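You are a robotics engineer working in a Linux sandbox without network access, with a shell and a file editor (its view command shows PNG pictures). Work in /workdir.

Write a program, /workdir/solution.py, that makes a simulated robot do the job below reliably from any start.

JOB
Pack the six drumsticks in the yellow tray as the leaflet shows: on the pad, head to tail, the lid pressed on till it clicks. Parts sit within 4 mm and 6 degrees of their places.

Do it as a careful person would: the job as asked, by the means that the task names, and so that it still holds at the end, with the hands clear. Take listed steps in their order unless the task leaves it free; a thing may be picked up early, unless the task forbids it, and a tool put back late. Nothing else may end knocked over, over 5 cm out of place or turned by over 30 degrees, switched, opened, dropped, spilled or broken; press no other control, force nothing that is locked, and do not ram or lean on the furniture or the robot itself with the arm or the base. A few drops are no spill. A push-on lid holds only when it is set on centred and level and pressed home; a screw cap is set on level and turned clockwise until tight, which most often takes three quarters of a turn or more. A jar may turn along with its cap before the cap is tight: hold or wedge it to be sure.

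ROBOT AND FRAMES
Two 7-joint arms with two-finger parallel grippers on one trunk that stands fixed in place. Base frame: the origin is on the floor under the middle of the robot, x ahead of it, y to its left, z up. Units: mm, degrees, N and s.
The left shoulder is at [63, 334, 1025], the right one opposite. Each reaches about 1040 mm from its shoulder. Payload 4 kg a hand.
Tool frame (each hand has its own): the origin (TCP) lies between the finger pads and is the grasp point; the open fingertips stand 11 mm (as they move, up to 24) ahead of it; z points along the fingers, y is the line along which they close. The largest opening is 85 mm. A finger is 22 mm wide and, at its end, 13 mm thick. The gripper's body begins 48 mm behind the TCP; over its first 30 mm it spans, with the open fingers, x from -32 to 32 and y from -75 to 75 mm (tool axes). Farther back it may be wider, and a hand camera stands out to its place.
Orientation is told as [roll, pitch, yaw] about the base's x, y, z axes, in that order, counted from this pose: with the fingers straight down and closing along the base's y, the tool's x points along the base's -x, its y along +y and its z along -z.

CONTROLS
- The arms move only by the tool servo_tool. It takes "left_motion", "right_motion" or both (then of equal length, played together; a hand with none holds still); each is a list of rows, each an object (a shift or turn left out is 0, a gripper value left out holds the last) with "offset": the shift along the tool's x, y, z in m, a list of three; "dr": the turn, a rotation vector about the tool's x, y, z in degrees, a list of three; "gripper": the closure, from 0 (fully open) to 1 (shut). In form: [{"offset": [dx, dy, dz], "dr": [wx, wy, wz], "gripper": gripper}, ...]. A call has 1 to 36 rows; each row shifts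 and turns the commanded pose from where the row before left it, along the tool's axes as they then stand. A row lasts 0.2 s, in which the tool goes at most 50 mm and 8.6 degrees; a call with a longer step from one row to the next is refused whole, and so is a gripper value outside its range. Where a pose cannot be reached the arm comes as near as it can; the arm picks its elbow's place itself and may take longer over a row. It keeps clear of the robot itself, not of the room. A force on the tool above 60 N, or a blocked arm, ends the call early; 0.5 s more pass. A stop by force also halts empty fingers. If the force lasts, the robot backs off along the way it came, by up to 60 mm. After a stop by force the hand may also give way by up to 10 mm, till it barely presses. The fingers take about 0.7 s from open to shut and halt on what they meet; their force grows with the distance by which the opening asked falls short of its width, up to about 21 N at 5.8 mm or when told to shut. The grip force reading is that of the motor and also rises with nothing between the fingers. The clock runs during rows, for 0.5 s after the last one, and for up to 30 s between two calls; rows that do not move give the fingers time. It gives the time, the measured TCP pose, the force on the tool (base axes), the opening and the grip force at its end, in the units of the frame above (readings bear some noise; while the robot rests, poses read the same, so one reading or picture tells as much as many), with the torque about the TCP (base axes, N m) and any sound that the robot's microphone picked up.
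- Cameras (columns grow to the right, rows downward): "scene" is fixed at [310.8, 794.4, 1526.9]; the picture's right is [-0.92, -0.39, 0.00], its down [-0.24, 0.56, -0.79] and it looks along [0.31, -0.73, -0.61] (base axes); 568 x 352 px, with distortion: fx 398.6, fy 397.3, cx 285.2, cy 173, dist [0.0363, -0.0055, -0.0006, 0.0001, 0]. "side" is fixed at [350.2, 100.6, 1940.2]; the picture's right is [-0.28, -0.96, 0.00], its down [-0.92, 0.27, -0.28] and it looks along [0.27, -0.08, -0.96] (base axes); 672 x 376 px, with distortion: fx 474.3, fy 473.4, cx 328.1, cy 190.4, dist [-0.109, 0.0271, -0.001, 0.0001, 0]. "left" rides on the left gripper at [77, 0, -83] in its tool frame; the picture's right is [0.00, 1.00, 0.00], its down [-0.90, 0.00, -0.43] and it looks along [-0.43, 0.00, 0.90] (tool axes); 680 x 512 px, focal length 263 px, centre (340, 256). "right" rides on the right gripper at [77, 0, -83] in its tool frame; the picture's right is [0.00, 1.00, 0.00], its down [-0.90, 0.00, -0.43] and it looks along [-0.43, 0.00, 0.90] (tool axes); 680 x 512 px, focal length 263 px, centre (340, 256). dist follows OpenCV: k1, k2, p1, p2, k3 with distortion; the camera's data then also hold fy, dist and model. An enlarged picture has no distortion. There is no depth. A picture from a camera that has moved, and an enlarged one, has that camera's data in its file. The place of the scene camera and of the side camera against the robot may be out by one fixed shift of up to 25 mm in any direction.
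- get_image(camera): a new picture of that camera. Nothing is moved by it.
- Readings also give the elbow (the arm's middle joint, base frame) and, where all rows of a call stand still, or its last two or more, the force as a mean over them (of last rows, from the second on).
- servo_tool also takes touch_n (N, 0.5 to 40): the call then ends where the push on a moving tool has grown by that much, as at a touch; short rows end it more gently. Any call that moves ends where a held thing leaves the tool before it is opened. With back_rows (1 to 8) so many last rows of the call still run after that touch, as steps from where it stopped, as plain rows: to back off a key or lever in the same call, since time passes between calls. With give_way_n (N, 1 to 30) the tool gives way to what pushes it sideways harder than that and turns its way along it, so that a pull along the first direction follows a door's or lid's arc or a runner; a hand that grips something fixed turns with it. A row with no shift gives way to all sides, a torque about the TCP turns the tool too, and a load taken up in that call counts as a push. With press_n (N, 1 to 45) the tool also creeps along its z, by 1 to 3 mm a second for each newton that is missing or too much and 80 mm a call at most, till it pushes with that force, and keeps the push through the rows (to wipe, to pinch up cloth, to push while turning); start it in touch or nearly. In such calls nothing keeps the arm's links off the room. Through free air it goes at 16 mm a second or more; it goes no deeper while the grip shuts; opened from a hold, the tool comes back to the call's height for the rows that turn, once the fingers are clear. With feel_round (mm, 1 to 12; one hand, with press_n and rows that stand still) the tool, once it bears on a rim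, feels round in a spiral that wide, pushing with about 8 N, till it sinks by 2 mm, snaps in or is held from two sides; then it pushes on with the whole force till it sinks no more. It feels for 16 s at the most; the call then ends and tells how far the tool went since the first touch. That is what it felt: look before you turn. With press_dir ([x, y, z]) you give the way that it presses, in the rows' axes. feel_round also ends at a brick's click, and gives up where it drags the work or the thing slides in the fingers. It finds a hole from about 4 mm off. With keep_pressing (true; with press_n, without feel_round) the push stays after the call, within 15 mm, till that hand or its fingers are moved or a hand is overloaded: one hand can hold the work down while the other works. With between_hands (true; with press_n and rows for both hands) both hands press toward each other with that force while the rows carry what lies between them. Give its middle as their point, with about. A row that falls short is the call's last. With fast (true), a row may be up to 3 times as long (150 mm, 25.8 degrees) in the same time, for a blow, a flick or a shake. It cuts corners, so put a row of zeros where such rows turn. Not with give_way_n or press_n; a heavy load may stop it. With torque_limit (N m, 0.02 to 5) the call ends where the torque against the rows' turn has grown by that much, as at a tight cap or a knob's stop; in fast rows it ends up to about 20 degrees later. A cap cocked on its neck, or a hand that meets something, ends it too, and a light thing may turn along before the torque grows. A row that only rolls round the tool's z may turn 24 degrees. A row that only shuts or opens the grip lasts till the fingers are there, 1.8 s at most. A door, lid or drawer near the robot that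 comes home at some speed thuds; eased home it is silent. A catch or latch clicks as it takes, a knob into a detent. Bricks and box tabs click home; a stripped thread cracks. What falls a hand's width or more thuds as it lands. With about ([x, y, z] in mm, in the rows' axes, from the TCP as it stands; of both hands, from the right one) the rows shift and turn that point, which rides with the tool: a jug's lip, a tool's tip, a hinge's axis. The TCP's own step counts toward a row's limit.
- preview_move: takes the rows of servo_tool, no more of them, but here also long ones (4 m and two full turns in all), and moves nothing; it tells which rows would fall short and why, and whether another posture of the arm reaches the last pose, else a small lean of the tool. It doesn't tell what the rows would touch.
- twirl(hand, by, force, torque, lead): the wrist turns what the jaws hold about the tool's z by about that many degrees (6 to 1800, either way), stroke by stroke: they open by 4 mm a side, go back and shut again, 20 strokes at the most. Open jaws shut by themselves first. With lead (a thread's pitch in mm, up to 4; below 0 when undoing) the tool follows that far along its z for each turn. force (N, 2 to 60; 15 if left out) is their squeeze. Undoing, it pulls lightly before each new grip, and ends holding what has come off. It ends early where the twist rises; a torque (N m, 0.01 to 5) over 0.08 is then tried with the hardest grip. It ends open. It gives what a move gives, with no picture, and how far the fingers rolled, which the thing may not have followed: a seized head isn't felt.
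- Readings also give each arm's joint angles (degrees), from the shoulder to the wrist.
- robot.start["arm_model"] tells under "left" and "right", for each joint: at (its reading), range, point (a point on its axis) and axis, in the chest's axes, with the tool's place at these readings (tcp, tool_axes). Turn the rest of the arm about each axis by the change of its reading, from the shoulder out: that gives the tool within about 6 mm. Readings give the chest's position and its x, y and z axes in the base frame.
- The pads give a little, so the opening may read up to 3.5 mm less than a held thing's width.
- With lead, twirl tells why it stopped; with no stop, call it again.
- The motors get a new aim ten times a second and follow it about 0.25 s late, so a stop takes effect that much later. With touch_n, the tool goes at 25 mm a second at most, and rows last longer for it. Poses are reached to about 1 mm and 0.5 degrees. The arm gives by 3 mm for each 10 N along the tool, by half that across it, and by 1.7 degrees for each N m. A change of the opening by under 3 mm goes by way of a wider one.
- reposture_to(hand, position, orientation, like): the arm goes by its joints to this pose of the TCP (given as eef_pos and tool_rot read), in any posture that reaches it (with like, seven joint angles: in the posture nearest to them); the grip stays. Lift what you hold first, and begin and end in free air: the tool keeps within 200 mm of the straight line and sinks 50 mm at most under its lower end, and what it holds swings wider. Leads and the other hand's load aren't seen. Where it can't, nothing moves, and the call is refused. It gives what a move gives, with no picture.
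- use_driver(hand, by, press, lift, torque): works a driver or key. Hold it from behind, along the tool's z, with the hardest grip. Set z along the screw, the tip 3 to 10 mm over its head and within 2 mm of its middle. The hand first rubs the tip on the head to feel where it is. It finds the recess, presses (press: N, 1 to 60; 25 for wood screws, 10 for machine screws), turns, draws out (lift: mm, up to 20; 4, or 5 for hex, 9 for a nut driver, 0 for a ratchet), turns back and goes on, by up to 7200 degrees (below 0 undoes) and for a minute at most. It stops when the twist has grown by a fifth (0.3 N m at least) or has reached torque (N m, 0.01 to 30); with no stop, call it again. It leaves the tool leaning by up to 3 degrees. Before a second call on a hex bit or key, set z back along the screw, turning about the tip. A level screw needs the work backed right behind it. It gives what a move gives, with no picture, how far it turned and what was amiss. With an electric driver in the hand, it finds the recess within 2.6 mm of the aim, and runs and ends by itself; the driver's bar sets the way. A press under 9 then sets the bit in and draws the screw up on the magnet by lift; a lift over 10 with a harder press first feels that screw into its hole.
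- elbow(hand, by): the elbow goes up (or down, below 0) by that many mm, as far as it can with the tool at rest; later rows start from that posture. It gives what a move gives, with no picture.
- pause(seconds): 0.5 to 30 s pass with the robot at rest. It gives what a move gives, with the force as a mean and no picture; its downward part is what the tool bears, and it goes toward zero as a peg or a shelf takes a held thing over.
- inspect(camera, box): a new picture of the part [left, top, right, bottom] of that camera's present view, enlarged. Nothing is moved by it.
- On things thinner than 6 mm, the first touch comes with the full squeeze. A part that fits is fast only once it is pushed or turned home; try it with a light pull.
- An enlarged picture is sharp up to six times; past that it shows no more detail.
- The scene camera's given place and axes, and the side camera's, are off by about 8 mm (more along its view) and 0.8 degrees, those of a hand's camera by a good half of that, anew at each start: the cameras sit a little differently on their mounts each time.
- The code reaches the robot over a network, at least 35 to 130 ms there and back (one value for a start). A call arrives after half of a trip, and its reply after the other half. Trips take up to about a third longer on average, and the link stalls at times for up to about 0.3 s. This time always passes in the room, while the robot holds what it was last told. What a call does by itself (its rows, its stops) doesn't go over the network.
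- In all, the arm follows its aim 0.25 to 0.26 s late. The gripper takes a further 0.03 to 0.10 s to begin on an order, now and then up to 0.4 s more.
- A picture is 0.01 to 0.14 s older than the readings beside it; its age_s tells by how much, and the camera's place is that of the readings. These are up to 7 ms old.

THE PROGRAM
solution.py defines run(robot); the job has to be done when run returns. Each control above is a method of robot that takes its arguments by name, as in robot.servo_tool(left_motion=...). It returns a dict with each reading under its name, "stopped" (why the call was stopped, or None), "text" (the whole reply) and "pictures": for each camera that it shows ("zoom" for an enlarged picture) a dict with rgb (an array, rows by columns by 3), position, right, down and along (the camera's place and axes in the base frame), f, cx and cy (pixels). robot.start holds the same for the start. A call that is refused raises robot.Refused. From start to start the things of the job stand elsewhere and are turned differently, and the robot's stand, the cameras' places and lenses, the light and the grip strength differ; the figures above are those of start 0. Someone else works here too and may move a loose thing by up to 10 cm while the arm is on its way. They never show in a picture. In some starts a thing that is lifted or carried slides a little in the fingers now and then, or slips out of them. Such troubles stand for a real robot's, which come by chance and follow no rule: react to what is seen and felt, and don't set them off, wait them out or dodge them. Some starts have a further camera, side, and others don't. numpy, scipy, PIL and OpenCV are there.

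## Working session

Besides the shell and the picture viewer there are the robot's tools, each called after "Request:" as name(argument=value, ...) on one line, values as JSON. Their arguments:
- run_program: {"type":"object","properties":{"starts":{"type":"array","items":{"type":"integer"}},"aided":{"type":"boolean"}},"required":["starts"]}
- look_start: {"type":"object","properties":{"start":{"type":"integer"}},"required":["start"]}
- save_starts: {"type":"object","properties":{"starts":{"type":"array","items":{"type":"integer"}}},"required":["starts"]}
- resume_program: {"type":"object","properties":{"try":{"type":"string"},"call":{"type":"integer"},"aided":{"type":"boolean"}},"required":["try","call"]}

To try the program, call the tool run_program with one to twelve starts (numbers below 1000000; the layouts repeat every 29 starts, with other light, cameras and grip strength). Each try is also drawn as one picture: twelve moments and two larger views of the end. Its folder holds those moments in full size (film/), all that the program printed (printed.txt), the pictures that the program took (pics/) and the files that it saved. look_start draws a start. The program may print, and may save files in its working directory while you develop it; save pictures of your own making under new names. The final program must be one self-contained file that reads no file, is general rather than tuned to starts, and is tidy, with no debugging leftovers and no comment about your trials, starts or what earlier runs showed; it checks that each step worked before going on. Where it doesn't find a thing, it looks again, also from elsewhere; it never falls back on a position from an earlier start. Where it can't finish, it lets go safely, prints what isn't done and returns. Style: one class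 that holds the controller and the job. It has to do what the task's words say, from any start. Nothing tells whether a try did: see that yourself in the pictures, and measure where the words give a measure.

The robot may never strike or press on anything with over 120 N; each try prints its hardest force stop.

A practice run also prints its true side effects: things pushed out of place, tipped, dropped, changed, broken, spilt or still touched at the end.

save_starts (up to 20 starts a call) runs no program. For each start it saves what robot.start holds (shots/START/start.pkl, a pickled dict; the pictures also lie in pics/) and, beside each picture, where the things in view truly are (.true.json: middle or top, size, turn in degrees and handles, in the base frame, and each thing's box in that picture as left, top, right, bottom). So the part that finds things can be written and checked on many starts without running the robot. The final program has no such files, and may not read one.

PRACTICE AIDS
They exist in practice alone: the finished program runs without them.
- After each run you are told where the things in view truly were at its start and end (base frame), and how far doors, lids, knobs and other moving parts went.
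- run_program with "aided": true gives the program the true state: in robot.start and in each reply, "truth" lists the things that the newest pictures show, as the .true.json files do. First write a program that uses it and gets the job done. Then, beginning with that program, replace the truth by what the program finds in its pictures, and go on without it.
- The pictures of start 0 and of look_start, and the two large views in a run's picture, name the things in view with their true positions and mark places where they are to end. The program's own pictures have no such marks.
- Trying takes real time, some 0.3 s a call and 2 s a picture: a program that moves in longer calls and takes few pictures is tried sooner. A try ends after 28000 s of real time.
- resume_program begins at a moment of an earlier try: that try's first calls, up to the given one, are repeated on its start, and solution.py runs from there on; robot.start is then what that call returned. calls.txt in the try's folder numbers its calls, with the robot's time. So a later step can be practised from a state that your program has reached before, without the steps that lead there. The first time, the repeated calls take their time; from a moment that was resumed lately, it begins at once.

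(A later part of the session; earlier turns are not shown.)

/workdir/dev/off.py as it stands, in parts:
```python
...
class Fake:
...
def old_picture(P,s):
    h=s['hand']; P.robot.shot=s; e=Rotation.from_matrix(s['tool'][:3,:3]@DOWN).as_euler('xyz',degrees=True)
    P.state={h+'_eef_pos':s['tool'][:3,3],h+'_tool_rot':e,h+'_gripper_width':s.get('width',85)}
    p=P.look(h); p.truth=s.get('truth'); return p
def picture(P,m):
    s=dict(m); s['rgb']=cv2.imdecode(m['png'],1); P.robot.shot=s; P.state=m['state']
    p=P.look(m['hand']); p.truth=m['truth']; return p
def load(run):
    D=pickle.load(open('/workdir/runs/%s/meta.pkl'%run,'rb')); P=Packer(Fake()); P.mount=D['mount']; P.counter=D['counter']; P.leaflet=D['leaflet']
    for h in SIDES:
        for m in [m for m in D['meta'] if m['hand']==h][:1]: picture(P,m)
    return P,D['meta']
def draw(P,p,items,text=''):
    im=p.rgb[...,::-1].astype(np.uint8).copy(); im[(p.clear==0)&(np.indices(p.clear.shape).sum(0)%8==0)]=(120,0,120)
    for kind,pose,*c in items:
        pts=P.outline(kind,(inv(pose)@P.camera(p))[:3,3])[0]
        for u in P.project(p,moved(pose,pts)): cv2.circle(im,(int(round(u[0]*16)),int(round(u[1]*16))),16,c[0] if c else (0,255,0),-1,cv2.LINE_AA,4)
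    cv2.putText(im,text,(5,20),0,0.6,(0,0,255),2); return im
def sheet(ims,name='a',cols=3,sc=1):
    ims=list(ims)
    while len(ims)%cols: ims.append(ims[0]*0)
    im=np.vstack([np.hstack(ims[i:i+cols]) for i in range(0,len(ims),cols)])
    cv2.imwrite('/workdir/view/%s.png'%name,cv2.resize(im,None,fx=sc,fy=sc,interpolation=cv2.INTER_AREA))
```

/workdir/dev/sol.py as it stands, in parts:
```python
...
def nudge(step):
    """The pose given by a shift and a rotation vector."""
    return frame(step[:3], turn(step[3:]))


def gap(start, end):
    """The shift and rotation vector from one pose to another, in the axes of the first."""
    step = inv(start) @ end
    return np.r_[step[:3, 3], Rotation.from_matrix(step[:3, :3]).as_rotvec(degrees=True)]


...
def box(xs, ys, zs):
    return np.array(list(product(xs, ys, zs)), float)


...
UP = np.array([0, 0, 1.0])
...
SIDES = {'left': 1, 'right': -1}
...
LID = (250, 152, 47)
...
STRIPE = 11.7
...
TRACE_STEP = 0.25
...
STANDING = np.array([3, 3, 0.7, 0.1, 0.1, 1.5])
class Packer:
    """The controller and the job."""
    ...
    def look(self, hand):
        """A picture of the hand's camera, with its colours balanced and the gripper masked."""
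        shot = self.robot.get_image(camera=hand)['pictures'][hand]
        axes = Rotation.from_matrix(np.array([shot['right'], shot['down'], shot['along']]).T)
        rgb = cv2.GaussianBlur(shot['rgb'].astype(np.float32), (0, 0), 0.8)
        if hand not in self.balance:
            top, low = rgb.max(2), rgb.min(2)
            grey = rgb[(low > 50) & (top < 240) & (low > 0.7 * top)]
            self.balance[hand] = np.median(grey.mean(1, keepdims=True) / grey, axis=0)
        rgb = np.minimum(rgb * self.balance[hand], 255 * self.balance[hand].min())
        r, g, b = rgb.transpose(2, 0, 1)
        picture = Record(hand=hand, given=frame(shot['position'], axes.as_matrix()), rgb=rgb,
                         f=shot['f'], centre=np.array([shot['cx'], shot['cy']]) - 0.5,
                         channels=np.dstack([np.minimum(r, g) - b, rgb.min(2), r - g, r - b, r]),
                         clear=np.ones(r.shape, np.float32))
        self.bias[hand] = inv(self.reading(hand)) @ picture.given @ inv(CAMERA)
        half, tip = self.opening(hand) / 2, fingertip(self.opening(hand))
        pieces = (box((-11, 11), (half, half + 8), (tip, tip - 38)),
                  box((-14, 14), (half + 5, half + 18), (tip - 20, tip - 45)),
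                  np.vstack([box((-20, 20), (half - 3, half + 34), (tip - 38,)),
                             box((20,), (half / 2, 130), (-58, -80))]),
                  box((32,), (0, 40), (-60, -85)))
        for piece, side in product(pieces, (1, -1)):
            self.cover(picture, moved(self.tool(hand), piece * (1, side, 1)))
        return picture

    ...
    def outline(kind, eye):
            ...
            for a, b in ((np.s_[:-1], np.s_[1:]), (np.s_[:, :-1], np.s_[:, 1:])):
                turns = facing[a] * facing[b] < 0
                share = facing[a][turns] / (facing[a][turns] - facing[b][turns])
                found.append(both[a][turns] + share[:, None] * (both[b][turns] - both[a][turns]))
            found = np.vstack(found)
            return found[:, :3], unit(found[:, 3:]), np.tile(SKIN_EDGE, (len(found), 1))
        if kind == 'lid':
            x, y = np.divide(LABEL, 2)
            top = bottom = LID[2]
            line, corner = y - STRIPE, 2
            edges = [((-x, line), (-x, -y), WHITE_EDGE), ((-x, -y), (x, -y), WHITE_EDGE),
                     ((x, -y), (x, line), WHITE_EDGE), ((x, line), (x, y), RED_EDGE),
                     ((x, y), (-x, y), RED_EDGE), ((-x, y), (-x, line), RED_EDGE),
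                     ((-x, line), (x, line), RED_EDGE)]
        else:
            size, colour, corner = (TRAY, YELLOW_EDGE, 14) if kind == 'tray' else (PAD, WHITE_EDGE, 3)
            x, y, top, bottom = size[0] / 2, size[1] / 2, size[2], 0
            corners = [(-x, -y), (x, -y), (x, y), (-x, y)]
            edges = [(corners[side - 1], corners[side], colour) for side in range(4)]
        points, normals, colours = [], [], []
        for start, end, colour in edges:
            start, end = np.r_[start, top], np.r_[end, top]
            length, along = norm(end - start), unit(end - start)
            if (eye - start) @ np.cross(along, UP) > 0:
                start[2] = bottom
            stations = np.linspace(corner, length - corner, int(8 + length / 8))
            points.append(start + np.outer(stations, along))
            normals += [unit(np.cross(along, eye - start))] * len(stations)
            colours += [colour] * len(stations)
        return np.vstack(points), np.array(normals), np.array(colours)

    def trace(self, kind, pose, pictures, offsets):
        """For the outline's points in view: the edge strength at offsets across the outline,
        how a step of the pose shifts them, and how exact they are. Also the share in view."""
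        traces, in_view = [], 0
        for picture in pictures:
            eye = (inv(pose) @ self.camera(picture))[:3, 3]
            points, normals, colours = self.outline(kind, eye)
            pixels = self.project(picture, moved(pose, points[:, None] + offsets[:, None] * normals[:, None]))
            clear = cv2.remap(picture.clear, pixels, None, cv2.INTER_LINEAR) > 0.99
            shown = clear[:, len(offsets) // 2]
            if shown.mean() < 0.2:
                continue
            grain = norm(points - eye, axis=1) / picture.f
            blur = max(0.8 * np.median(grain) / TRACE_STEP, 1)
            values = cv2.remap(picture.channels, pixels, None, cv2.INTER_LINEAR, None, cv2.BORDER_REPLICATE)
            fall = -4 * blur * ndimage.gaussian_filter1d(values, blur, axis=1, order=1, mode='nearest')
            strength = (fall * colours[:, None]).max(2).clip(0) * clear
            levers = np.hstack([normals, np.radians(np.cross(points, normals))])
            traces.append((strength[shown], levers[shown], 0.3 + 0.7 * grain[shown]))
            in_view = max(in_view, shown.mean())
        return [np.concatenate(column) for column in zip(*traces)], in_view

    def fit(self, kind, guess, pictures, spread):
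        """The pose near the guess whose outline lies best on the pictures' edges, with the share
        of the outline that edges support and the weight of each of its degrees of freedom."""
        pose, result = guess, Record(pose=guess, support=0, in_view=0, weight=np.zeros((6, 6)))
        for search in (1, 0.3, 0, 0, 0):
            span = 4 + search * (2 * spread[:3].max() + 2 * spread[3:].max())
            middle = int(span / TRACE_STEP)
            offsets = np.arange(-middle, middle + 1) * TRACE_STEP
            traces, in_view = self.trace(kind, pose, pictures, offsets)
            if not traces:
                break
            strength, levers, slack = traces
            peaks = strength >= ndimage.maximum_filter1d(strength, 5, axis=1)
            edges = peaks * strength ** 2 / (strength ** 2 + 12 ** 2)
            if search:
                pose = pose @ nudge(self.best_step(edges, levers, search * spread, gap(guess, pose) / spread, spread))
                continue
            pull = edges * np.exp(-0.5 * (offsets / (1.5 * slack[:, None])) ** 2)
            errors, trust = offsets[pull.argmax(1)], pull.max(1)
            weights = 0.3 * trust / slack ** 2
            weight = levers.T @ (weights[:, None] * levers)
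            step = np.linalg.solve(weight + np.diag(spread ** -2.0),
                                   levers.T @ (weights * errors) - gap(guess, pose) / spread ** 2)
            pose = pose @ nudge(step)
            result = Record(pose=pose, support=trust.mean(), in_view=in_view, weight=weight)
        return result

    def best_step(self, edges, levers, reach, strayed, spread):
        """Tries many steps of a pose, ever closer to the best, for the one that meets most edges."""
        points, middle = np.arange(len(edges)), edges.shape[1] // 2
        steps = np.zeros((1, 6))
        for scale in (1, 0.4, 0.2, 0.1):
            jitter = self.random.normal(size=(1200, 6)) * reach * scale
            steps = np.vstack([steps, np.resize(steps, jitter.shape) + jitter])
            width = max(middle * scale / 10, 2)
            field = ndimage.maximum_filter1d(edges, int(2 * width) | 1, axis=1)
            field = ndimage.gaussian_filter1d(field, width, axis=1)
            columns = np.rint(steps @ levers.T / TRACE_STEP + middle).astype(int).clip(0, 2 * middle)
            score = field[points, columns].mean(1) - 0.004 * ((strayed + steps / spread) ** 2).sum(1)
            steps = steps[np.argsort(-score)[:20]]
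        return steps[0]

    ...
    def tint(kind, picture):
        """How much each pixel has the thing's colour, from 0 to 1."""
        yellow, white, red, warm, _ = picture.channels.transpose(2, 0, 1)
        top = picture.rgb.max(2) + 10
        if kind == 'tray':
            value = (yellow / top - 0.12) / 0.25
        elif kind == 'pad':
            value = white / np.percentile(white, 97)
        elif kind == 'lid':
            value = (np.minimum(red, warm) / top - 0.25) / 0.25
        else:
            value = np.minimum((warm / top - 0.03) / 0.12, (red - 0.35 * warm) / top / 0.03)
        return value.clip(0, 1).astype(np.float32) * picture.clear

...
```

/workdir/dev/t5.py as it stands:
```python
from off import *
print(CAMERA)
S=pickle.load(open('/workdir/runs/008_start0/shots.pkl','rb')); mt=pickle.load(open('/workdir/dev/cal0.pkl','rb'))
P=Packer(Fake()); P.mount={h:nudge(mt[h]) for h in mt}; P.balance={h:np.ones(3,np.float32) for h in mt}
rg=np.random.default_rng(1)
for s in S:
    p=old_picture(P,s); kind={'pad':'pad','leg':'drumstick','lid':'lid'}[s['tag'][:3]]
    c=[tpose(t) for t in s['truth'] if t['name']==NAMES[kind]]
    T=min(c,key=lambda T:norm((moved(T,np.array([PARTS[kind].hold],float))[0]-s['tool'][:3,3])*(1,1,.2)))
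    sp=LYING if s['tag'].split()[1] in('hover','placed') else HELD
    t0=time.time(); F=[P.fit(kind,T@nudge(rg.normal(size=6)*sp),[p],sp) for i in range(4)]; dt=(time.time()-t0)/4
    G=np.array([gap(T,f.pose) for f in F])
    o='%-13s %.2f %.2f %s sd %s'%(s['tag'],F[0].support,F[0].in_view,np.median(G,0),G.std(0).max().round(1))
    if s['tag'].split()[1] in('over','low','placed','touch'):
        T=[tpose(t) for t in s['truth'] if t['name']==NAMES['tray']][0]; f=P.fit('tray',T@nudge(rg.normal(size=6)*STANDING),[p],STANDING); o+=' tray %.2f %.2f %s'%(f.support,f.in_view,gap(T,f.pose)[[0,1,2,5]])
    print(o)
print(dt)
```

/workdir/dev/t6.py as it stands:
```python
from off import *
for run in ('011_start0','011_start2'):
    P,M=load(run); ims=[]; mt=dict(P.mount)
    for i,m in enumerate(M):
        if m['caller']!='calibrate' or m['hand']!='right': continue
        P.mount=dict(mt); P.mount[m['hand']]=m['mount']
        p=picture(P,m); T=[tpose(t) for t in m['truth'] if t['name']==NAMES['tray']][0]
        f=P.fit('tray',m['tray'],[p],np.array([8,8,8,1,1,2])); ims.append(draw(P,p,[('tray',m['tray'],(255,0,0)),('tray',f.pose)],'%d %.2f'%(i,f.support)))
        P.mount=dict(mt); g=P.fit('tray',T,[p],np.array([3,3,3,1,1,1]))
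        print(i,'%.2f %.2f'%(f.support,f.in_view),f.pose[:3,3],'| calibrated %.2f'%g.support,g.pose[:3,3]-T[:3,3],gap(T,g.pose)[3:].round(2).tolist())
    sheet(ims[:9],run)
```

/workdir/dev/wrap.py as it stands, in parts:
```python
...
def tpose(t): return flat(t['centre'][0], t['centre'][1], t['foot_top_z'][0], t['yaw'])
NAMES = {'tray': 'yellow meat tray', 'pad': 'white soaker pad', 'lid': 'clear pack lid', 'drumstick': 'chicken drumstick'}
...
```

View /workdir/view/011_start0.png

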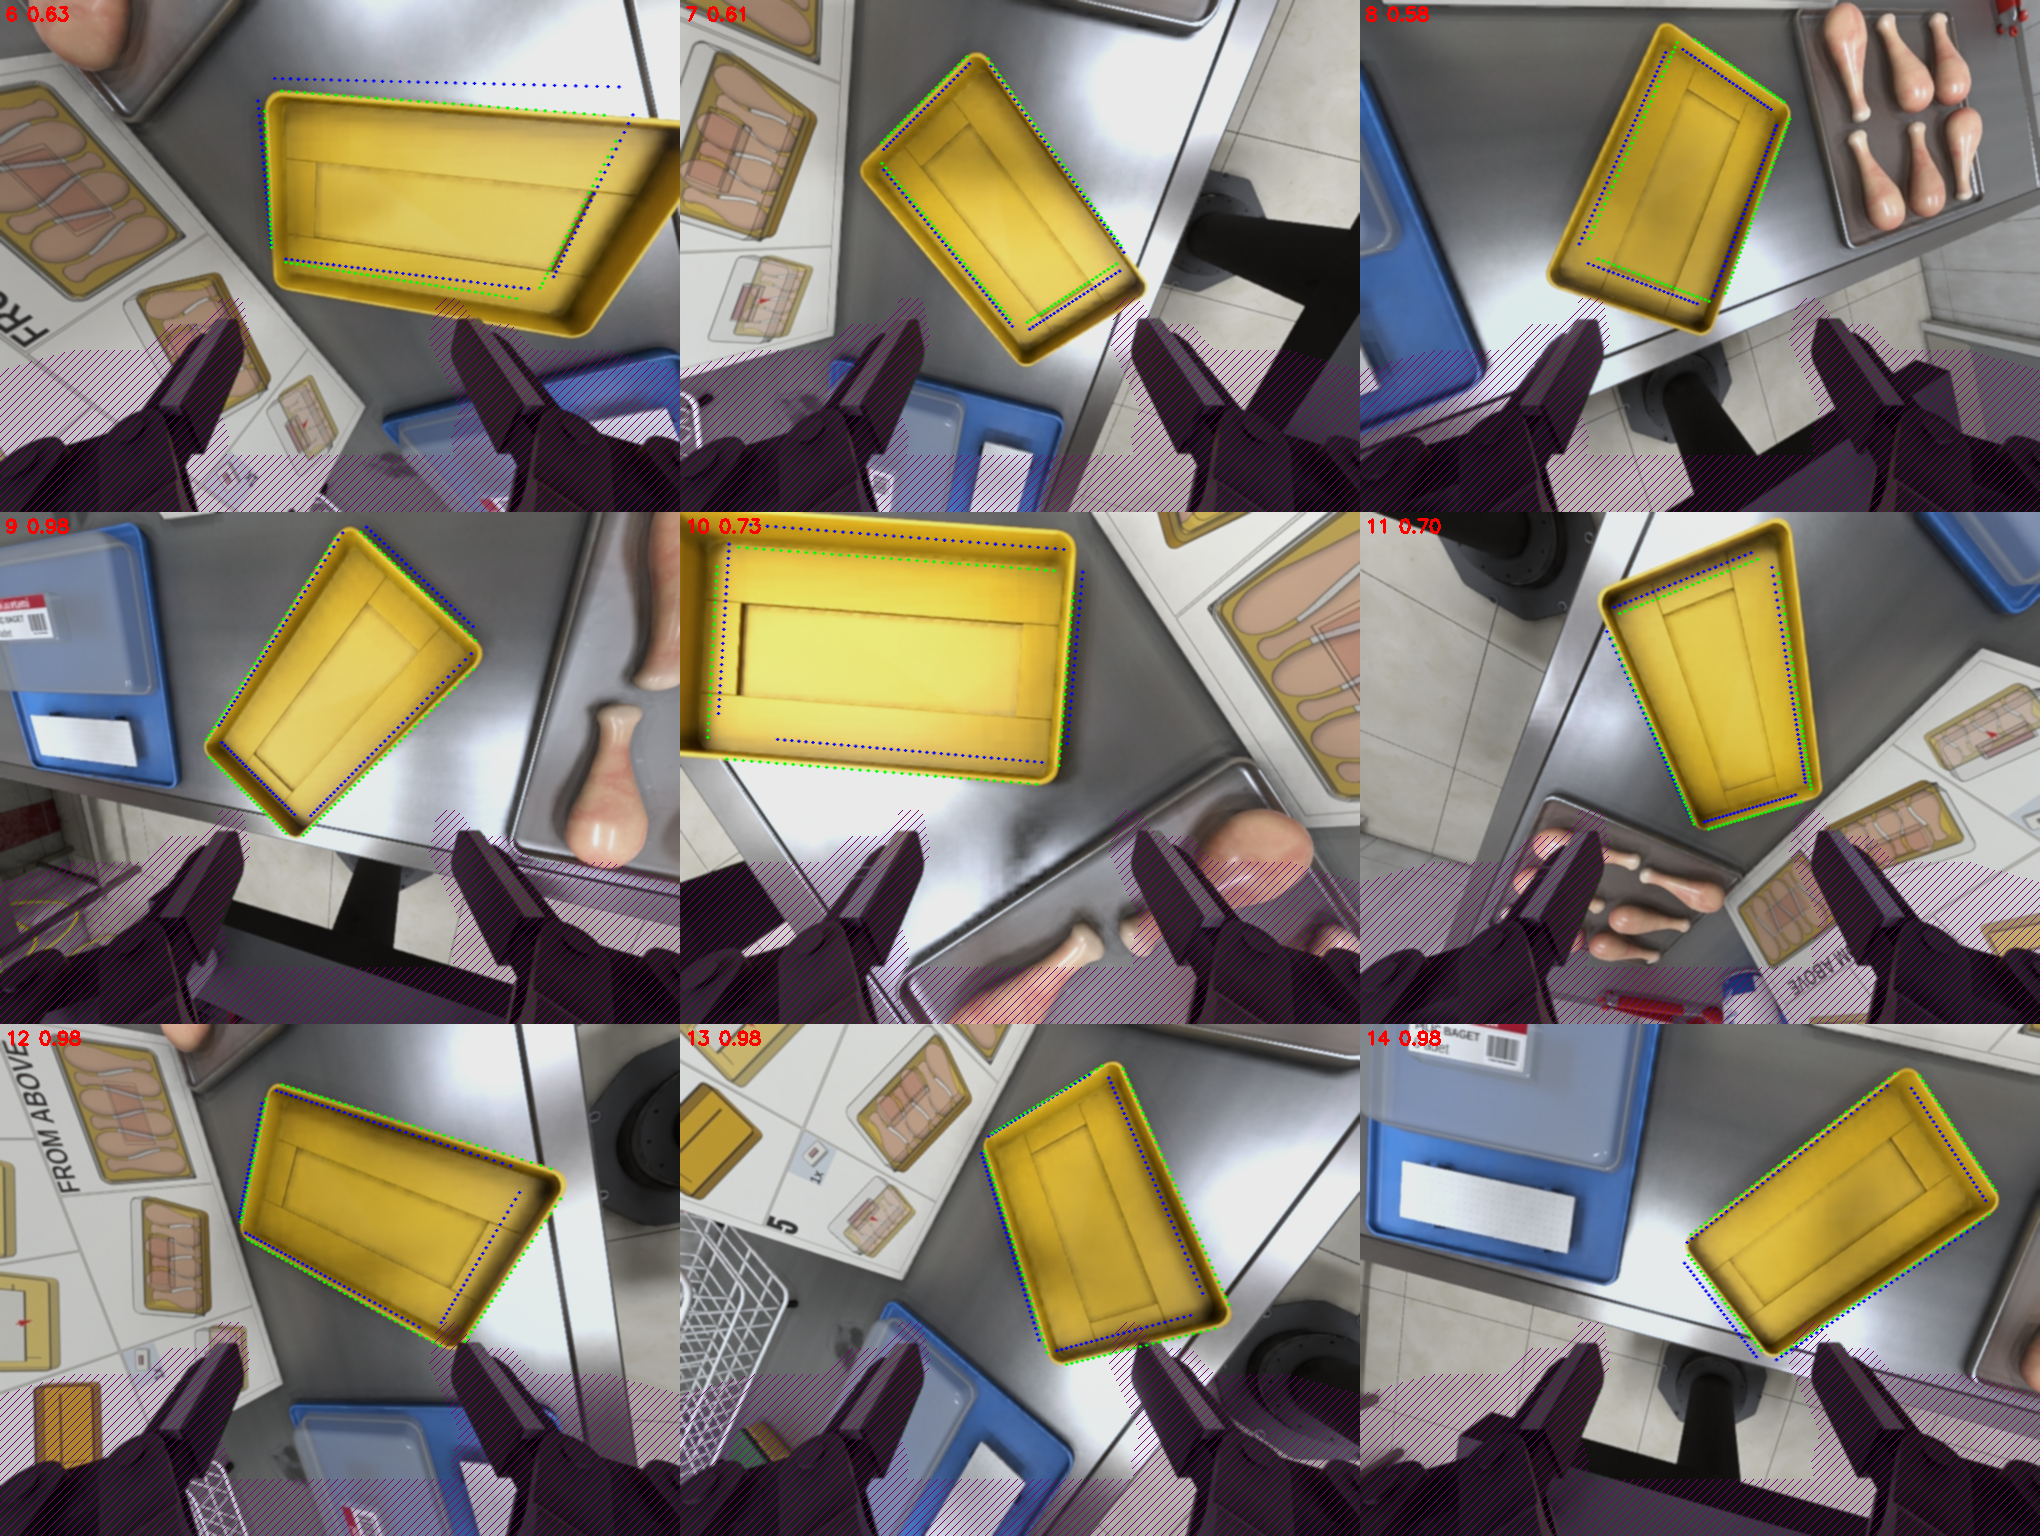

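```bash
cd /workdir/dev; python3 - <<'E'
s=open('sol.py').read()
old=s[s.index("    def fit(self, kind, guess"):s.index("    def best_step(")]
new='''    def fit(self, kind, guess, pictures, spread):
        """The pose near the guess whose outline lies best on the pictures' edges, with the share
        of the outline that edges support and the weight of each of its degrees of freedom."""
        result = Record(pose=guess, support=0, in_view=0)
        for search in (1, 0.4, 0):
            middle = int((4 + 2 * search * (spread[:3].max() + spread[3:].max())) / TRACE_STEP)
            offsets = np.arange(-middle, middle + 1) * TRACE_STEP
            traces, in_view = self.trace(kind, result.pose, pictures, offsets)
            if not traces:
                return Record(pose=guess, support=0, in_view=0)
            strength, levers, slack = traces
            peaks = strength >= ndimage.maximum_filter1d(strength, 5, axis=1)
            edges = peaks * strength ** 2 / (strength ** 2 + 12 ** 2)
            strayed = gap(guess, result.pose)
            step = self.best_step(edges, levers, search, strayed, spread) if search else np.zeros(6)
            for width in (3, 3, 2.5, 2, 2, 1.5, 1.5, 1.5):
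                misses = (offsets - (levers @ step)[:, None]) / (width * slack[:, None])
                pull = edges * np.exp(-0.5 * misses ** 2)
                weights = 0.3 * pull.max(1) / slack ** 2
                weight = levers.T @ (weights[:, None] * levers)
                step = np.linalg.solve(weight + np.diag(spread ** -2.0),
                                       levers.T @ (weights * offsets[pull.argmax(1)]) - strayed / spread ** 2)
            result = Record(pose=result.pose @ nudge(step), support=pull.max(1).mean(),
                            in_view=in_view, weight=weight)
        return result

'''
s=s.replace(old,new)
s=s.replace("def best_step(self, edges, levers, reach, strayed, spread):","def best_step(self, edges, levers, search, strayed, spread):")
s=s.replace("size=(1200, 6)) * reach * scale","size=(1200, 6)) * spread * search * scale")
s=s.replace("((strayed + steps / spread) ** 2)","(((strayed + steps) / spread) ** 2)")
s=s.replace('''        r, g, b = rgb.transpose(2, 0, 1)
''','''        r, g, b = rgb.transpose(2, 0, 1)
        yellow = np.minimum(r, g) - b
''')
s=s.replace("channels=np.dstack([np.minimum(r, g) - b, rgb.min(2), r - g, r - b, r]),","channels=np.dstack([yellow, rgb.min(2), r - g, r - b, r, yellow / (r + 20)]),")
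s=s.replace('''            strength = (fall * colours[:, None]).max(2).clip(0) * clear
''','''            strength = (fall[..., :5] * colours[:, None]).max(2)
            if kind == 'tray':   # shadows inside the tray dim its yellow but don't grey it
                strength = np.minimum(strength, 500 * fall[..., 5])
            strength = strength.clip(0) * clear
''')
s=s.replace("yellow, white, red, warm, _ = picture.channels.transpose(2, 0, 1)","yellow, white, red, warm = picture.channels.transpose(2, 0, 1)[:4]")
open('sol.py','w').write(s)
E
sed -i "s/G.std(0).max().round(1)/G.std(0)/; s/mt=pickle.load(open('\/workdir\/dev\/cal0.pkl','rb'))/mt=pickle.load(open('\/workdir\/runs\/011_start0\/meta.pkl','rb'))['mount']/; s/{h:nudge(mt\[h\]) for h in mt}/mt/" t5.py; python3 t5.py; python3 t6.py | cut -c1-40 | head -8
```

```text
[[  0.   -0.9  -0.4  77. ]
 [  1.    0.    0.    0. ]
 [  0.   -0.4   0.9 -83. ]
 [  0.    0.    0.    1. ]]
pad hover     0.99 1.00 [-0.2  0.6 -0.   0.   0.2  0.1] sd [0.  0.  0.1 0.8 0.1 0. ]
pad gripped   0.99 0.88 [-0.1  0.5 -0.3  0.2 -0.1  0.1] sd [0.1 0.1 0.  0.8 0.  0. ]
pad lifted    0.99 0.88 [ 0.   1.   0.5 -0.6 -0.3 -0.2] sd [0.  0.1 0.1 0.5 0.  0. ]
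pad over      0.97 0.90 [ 0.9 -0.3  0.1 -0.3 -0.3  0.3] sd [0.  0.  0.  0.3 0.  0. ] tray 0.80 0.73 [-0.6  0.4 -0.7 -0.2]
pad low       0.99 0.87 [ 0.5 -0.1 -0.4  0.  -0.3 -0.1] sd [0.1 0.  0.1 0.2 0.1 0. ] tray 0.98 0.28 [-3.7  0.2 -0.7 -0.1]
pad placed    0.99 1.00 [ 1.  -0.2 -0.8 -0.5 -0.4  0. ] sd [0.  0.  0.1 1.1 0.1 0. ] tray 0.97 0.76 [-0.7  0.6 -0.8 -0.3]
leg0 hover    0.93 1.00 [-0.9  0.3 -0.1  0.8  0.7 -0.2] sd [0.2 0.6 0.3 2.7 0.2 0.3]
leg0 gripped  0.89 0.86 [-0.8  0.4 -0.3  1.3  0.7 -0. ] sd [0.  0.5 0.1 2.2 0.  0.2]
leg0 lifted   0.67 0.86 [-1.   0.1  0.2 -0.2  1.  -0.3] sd [0.1 0.1 0.1 0.5 0.1 0.1]
leg0 over     0.87 0.87 [-1.8  0.6  0.8 -0.2  0.8  0.1] sd [0.2 0.3 0.2 1.3 0.2 0.1] tray 0.68 0.70 [-1.4  2.  -1.5 -0.1]
leg0 low      0.86 0.87 [-0.7  1.3  1.2  0.9  1.4 -0.6] sd [0.2 0.4 0.2 1.7 0.1 0.2] tray 0.90 0.45 [-1.2  2.2 -1.4 -0. ]
leg0 placed   0.79 1.00 [-0.4  1.2  0.1  0.8  0.  -0.5] sd [0.1 0.3 0.2 1.2 0.2 0.1] tray 0.91 0.72 [-1.5  1.6 -1.5 -0.2]
leg2 hover    0.87 1.00 [ 2.1  0.3 -1.5  0.3 -0.9 -0.1] sd [0.3 0.4 0.5 1.5 0.4 0.2]
leg2 gripped  0.81 0.86 [ 1.7 -0.1 -0.2 -0.3 -0.   0.1] sd [0.2 0.2 0.2 1.2 0.1 0.1]
leg2 lifted   0.88 0.87 [ 1.4  0.   0.4  0.9 -0.  -0.2] sd [0.1 0.3 0.1 1.3 0.1 0.1]
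leg2 over     0.89 0.87 [-0.7  0.4  0.4  1.1  0.9  0.3] sd [0.4 0.2 0.3 0.8 0.2 0.1] tray 0.76 0.72 [-1.3  3.5 -1.2 -0.6]
leg2 low      0.80 0.87 [-0.9  0.4  0.9 -0.2  0.4  0.2] sd [2.9 0.2 1.7 0.7 0.1 0.1] tray 0.79 0.52 [-1.5  2.1 -1.2 -0.3]
leg2 placed   0.84 1.00 [0.3 0.9 0.1 1.  0.2 0.2] sd [0.2 0.4 0.3 1.6 0.3 0.1] tray 0.74 0.73 [-1.   2.1 -1.  -0.1]
leg4 hover    0.93 1.00 [-1.4  1.  -1.2  0.5 -0.4 -0.1] sd [0.  0.5 0.4 2.2 0.9 0.2]
leg4 gripped  0.90 0.85 [-0.9  0.7 -0.9 -1.6 -0.3 -0.3] sd [0.  0.1 0.2 0.5 0.3 0. ]
leg4 lifted   0.84 0.85 [-0.9  1.2 -0.9  1.4 -0.9 -0.1] sd [0.  0.1 0.1 0.4 0.2 0. ]
leg4 over     0.85 0.87 [-0.4  1.3 -0.6  1.4 -0.7  0.1] sd [0.1 0.2 0.3 0.9 0.5 0.1] tray 0.87 0.81 [-1.5 -0.9 -0.9 -0.2]
leg4 low      0.87 0.86 [-0.9  1.6 -0.8  0.   0.2  0.3] sd [0.  0.2 0.3 0.9 0.5 0.1] tray 0.97 0.25 [-2.2 -0.4 -0.3  0.1]
leg4 placed   0.88 1.00 [-1.4  1.7 -1.6  1.   1.6  0.3] sd [0.1 0.5 0.6 2.2 1.2 0.2] tray 0.97 0.86 [-1.6 -1.1 -1.1 -0.2]
leg1 hover    0.91 1.00 [-1.6  0.5 -1.1 -0.9 -2.1  0. ] sd [0.1 0.2 0.9 0.6 1.9 0. ]
leg1 gripped  0.85 0.84 [-1.1  0.6 -1.2  0.6  0.2 -0.2] sd [0.1 0.2 0.2 0.7 0.4 0.1]
leg1 lifted   0.88 0.84 [-1.   0.4 -0.9  0.1 -0.3 -0.2] sd [0.  0.4 0.1 1.5 0.4 0.1]
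leg1 over     0.85 0.85 [ 0.9 -0.3 -1.6  0.9  0.8 -1. ] sd [0.1 0.3 0.4 1.3 0.9 0.3] tray 0.86 0.82 [-1.  -0.3 -1.4 -0.3]
leg1 low      0.90 0.84 [-0.  -0.   0.3  0.6 -0.1 -0.6] sd [0.  0.1 0.1 0.4 0.2 0.1] tray 0.82 0.27 [ 0.3 -2.  -0.1 -0.5]
leg1 placed   0.84 1.00 [ 0.1 -0.6  0.5  0.7 -2.2 -0.3] sd [0.  0.4 0.5 1.6 1.  0.1] tray 0.97 0.86 [-0.8 -0.3 -1.2 -0.2]
leg3 hover    0.90 1.00 [-2.1  0.3 -2.2 -0.5  0.4 -0.1] sd [0.1 0.3 0.3 1.2 0.6 0.1]
leg3 gripped  0.84 0.84 [-1.5  0.3 -1.5 -0.5  0.6 -0.3] sd [0.  0.5 0.1 2.  0.1 0.2]
leg3 lifted   0.85 0.85 [-1.7  1.1 -1.1  0.8 -0.3  0.2] sd [0.  0.3 0.3 1.6 0.5 0.1]
leg3 over     0.83 0.83 [ 0.7  0.2 -1.8  0.7  1.1 -0.7] sd [0.1 0.4 0.6 2.  1.2 0.2] tray 0.88 0.92 [-1.6 -0.6 -1.  -0.2]
leg3 low      0.91 0.82 [ 0.6 -0.2 -0.6  0.3 -0.3 -0.3] sd [0.  0.3 0.1 1.3 0.2 0.1] tray 0.82 0.29 [-1.6 -0.3 -0.5 -0.6]
leg3 placed   0.88 1.00 [ 0.1 -1.2 -1.7 -0.1  2.9 -0.9] sd [0.1 0.6 0.9 2.  1.9 0.1] tray 0.98 0.94 [-1.4 -0.7 -0.8 -0.3]
leg5 hover    0.87 1.00 [ 2.7 -0.6 -1.8 -0.7 -0.3  0. ] sd [0.2 0.3 0.4 1.5 0.3 0.1]
leg5 gripped  0.52 0.93 [ 1.  -0.2 -0.2 -0.   0.4  0.1] sd [5.  0.7 2.4 0.9 1.6 1. ]
leg5 lifted   0.90 0.86 [ 1.3  0.4  0.1  1.   0.3 -0.3] sd [0.1 0.4 0.2 2.  0.1 0.1]
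leg5 over     0.79 0.86 [-0.6 -0.8  1.8  0.7  1.4 -0.5] sd [0.1 0.3 0.2 1.5 0.2 0.1] tray 0.67 0.64 [-1.2 -4.5 -0.1 -0.2]
leg5 low      0.86 0.84 [-0.6 -0.9  1.6 -0.2  1.4  0. ] sd [0.2 0.2 0.2 0.6 0.2 0.1] tray 0.84 0.47 [-1.2 -6.3 -0.5  0.2]
leg5 placed   0.82 1.00 [ 0.9 -0.2  0.3  0.4  1.  -0.1] sd [0.2 0.5 0.4 1.9 0.2 0.1] tray 0.91 0.70 [-0.8 -4.3 -1.7  0.3]
lid hover     0.94 1.00 [-0.6 -0.5  1.  -0.9  0.5 -0. ] sd [0.7 0.8 0.8 1.  0.6 0. ]
lid gripped   0.94 0.90 [-0.2  1.1  0.3  0.5  0.2  0.1] sd [2.3 0.7 1.4 0.8 2.4 0.3]
lid lifted    0.93 0.90 [-0.1  0.2  0.5 -1.6 -0.1 -0. ] sd [0.3 0.6 0.3 0.8 0.2 0. ]
lid over      0.81 0.90 [ 0.  -1.   2.3  0.1  0.6  0.4] sd [0.3 0.4 0.2 0.5 0.2 0. ] tray 0.61 0.83 [-0.  -0.   0.2  0.1]
lid low       0.84 0.90 [-0.5 -1.4  1.5 -0.1  0.6  0.3] sd [0.6 0.5 0.5 0.7 0.4 0.1] tray 0.62 0.73 [ 0.   0.2 -0.3  0.2]
lid touch     0.84 0.90 [-0.8 -1.   1.1 -0.8  0.6  0.3] sd [0.5 0.7 0.5 0.9 0.3 0. ] tray 0.71 0.71 [-0.4  0.2  0.   0. ]
lid pressed   0.83 0.90 [-0.3 -0.3  1.   1.   0.7  0.3] sd [0.2 0.4 0.2 0.5 0.1 0.1]
lid placed    0.88 1.00 [ 0.2 -2.3  0.7 -1.4  0.   0. ] sd [0.2 1.3 0.2 1.6 0.1 0. ] tray 0.65 0.83 [-0.1  0.5 -0.3  0.1]
0.04379475116729736
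6 0.61 1.00 [622.4  12.7 809.3] | calibr
7 0.54 1.00 [627.    6.6 806.1] | calibr
8 0.55 1.00 [633.4  18.1 826.5] | calibr
9 0.98 1.00 [616.9  19.6 850. ] | calibr
10 0.56 1.00 [618.5  17.3 818. ] | calib
11 0.57 1.00 [625.7  15.6 828.6] | calib
12 0.98 0.97 [607.3  27.8 849. ] | calib
13 0.98 0.94 [607.4  25.  849.1] | calib
```

```bash
cd /workdir/dev; cat > t7.py <<'E'
from off import *
S=pickle.load(open('/workdir/runs/008_start0/shots.pkl','rb'))
P=Packer(Fake()); P.mount=pickle.load(open('/workdir/runs/011_start0/meta.pkl','rb'))['mount']; P.balance={h:np.ones(3,np.float32) for h in SIDES}
ims=[]
for s in S:
    if s['tag'] in ('pad over','leg0 over','leg2 over','leg5 over','leg5 placed','lid over'):
        p=old_picture(P,s); T=[tpose(t) for t in s['truth'] if t['name']==NAMES['tray']][0]; f=P.fit('tray',T,[p],STANDING)
        ims.append(draw(P,p,[('tray',T,(255,0,0)),('tray',f.pose)],s['tag']))
sheet(ims)
E
python3 t7.py
```

```text
(no output)
```

View /workdir/view/a.png

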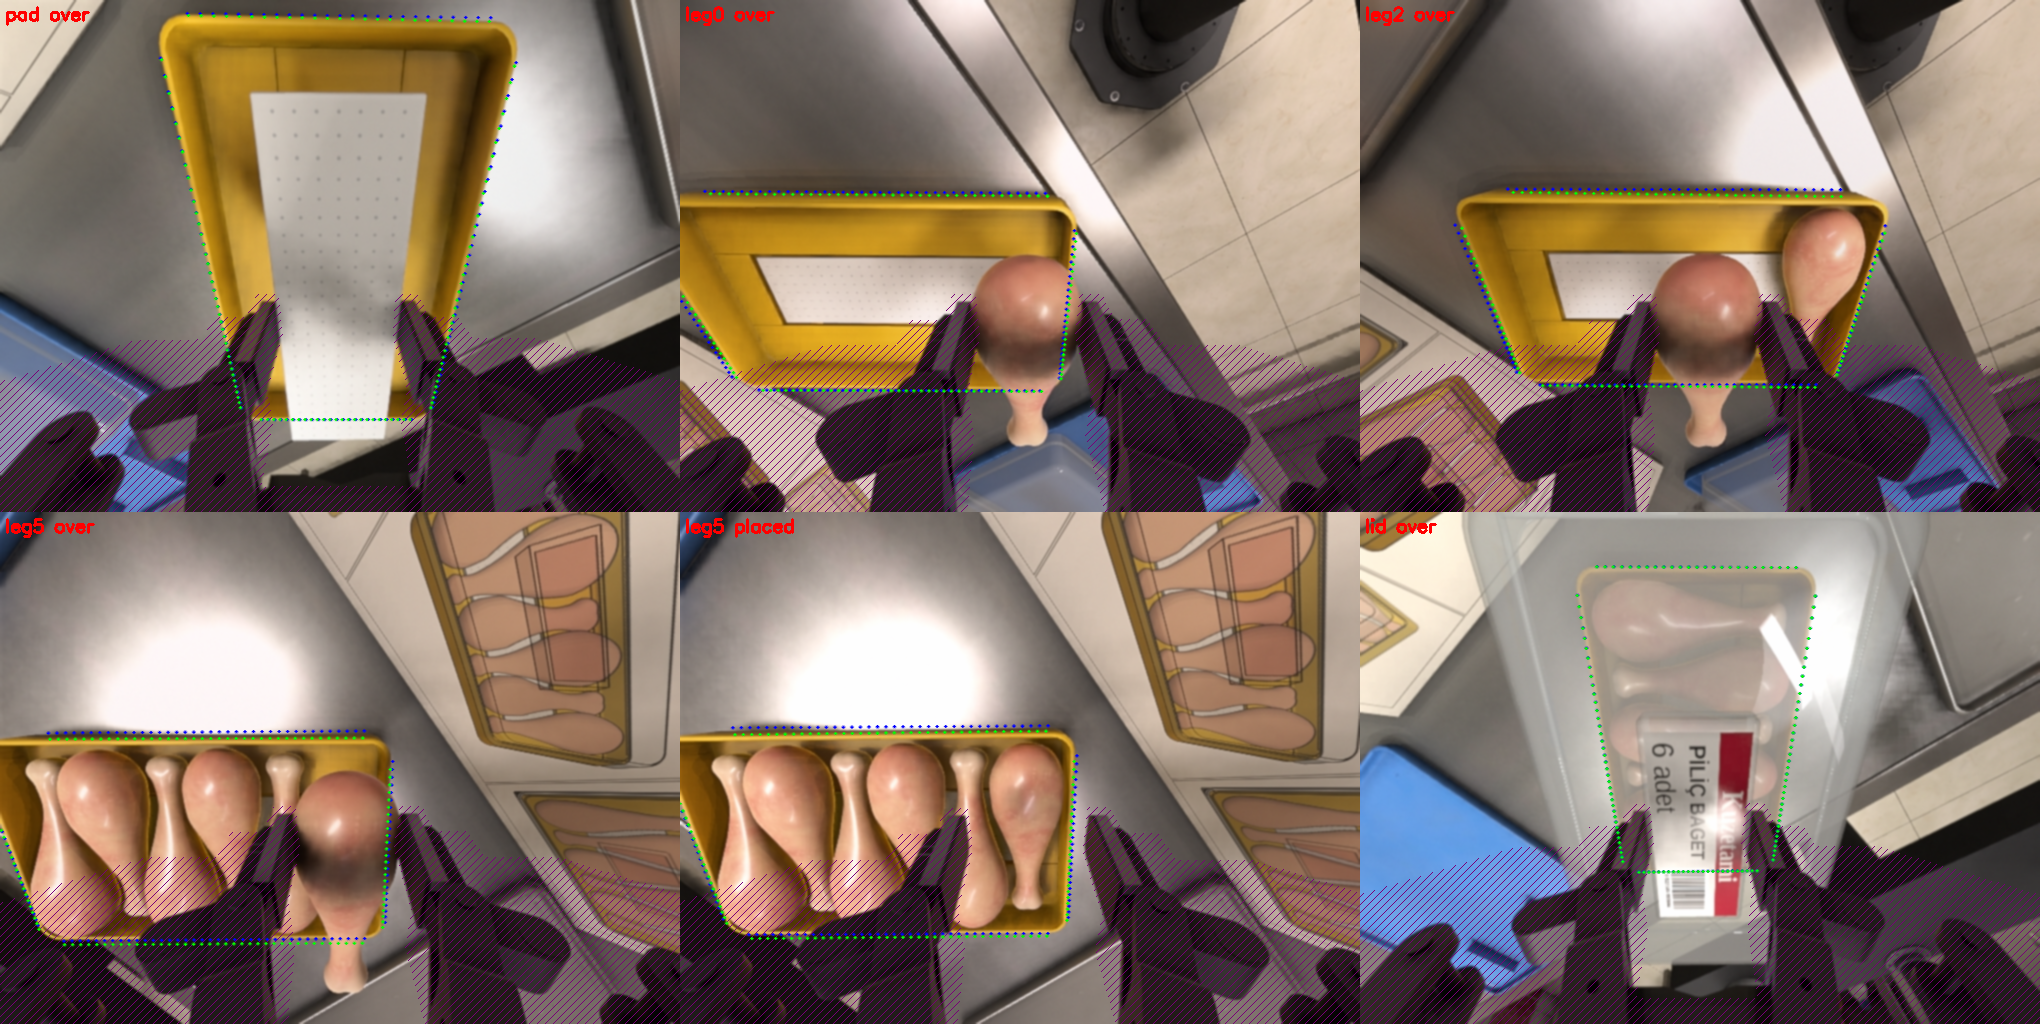

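```bash
cd /workdir/dev; python3 - <<'E'
s=open('sol.py').read()
s=s.replace('''            if kind == 'tray':   # shadows inside the tray dim its yellow but don't grey it
                strength = np.minimum(strength, 500 * fall[..., 5])
''','''            if kind == 'tray':   # beyond a far rim the yellow must pale, not just lie in shade
                strength = np.minimum(strength, np.where(normals[:, 2:] > 0, 500 * fall[..., 5], np.inf))
''')
s=s.replace("            top = bottom = LID[2]\n            line, corner = y - STRIPE, 2\n","            top, line, corner = LID[2], y - STRIPE, 2\n")
s=s.replace("x, y, top, bottom = size[0] / 2, size[1] / 2, size[2], 0","x, y, top = np.divide(size, (2, 2, 1))")
s=s.replace('''            if (eye - start) @ np.cross(along, UP) > 0:
                start[2] = bottom
''','')
old=s[s.index("        pieces = (box("):s.index("        for piece, side in product")]
s=s.replace(old,'''        pieces = (box((-11, 10), (half, half + 8), (tip, tip - 38)),
                  box((-12, 12), (half + 5, half + 16), (tip - 22, tip - 45)),
                  np.vstack([box((12,), (half + 8, half + 20), (tip - 38,)),
                             box((-7, 9), (half + 38,), (tip - 50, tip - 62))]),
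                  np.vstack([box((19,), (half - 2, half + 14), (tip - 42,)), box((19,), (6, 36), (-80,))]),
                  box((13,), (half / 2 + 28, 110), (-54, -80)),
                  box((32,), (0, 40), (-61, -85)))
''')
open('sol.py','w').write(s)
E
python3 t7.py; python3 t5.py | grep tray | sed -E 's/ 0\.[0-9]+ [01]\.[0-9]+ \[.*tray/ tray/'; python3 t6.py | cut -c1-40 | head -8
```

```text
pad over      tray 0.81 0.78 [-0.7  0.5 -0.7 -0.2]
pad low       tray 0.98 0.32 [-3.7  0.3 -0.7 -0.2]
pad placed    tray 0.97 0.78 [-0.7  0.6 -0.8 -0.3]
leg0 over     tray 0.62 0.76 [-1.5 -4.4 -0.9  0.1]
leg0 low      tray 0.74 0.45 [-0.9 -1.3 -0.5  0.2]
leg0 placed   tray 0.76 0.78 [-1.4 -2.8 -0.6 -0.4]
leg2 over     tray 0.81 0.80 [-1.4 -2.9 -1.1 -0.5]
leg2 low      tray 0.84 0.68 [-1.7 -1.4 -0.9 -0.1]
leg2 placed   tray 0.78 0.80 [-1.  -3.2 -0.4 -0.5]
leg4 over     tray 0.87 0.84 [-1.5 -0.9 -1.  -0.2]
leg4 low      tray 0.96 0.36 [-2.3 -0.3 -0.3 -0. ]
leg4 placed   tray 0.97 0.86 [-1.6 -1.1 -1.1 -0.2]
leg1 over     tray 0.86 0.84 [-1.  -0.3 -1.5 -0.2]
leg1 low      tray 0.87 0.38 [ 0.3 -1.9 -0.  -0.5]
leg1 placed   tray 0.97 0.86 [-0.8 -0.2 -1.2 -0.2]
leg3 over     tray 0.88 0.92 [-1.6 -0.6 -1.  -0.2]
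leg3 low      tray 0.85 0.37 [-1.5 -0.5 -0.6 -0.4]
leg3 placed   tray 0.98 0.94 [-1.4 -0.7 -0.8 -0.3]
leg5 over     tray 0.76 0.75 [-1.1  0.1 -0.2 -0.2]
leg5 low      tray 0.86 0.49 [-1.2 -0.5 -0.4  0.1]
leg5 placed   tray 0.96 0.75 [-0.9 -0.4 -1.   0.2]
lid over      tray 0.59 0.86 [-0.  -0.   0.2  0.1]
lid low       tray 0.62 0.77 [-0.   0.1 -0.2  0.2]
lid touch     tray 0.69 0.78 [-0.4  0.1  0.   0. ]
lid placed    tray 0.65 0.83 [-0.1  0.5 -0.3  0.1]
6 0.61 1.00 [622.4  12.7 809.3] | calibr
7 0.54 1.00 [627.    6.6 806.1] | calibr
8 0.55 1.00 [633.4  18.1 826.5] | calibr
9 0.98 1.00 [616.9  19.6 850. ] | calibr
10 0.60 1.00 [619.8  15.7 806.9] | calib
11 0.57 1.00 [625.7  15.6 828.6] | calib
12 0.98 0.97 [607.3  27.8 849. ] | calib
13 0.98 0.94 [607.4  25.  849.1] | calib
```

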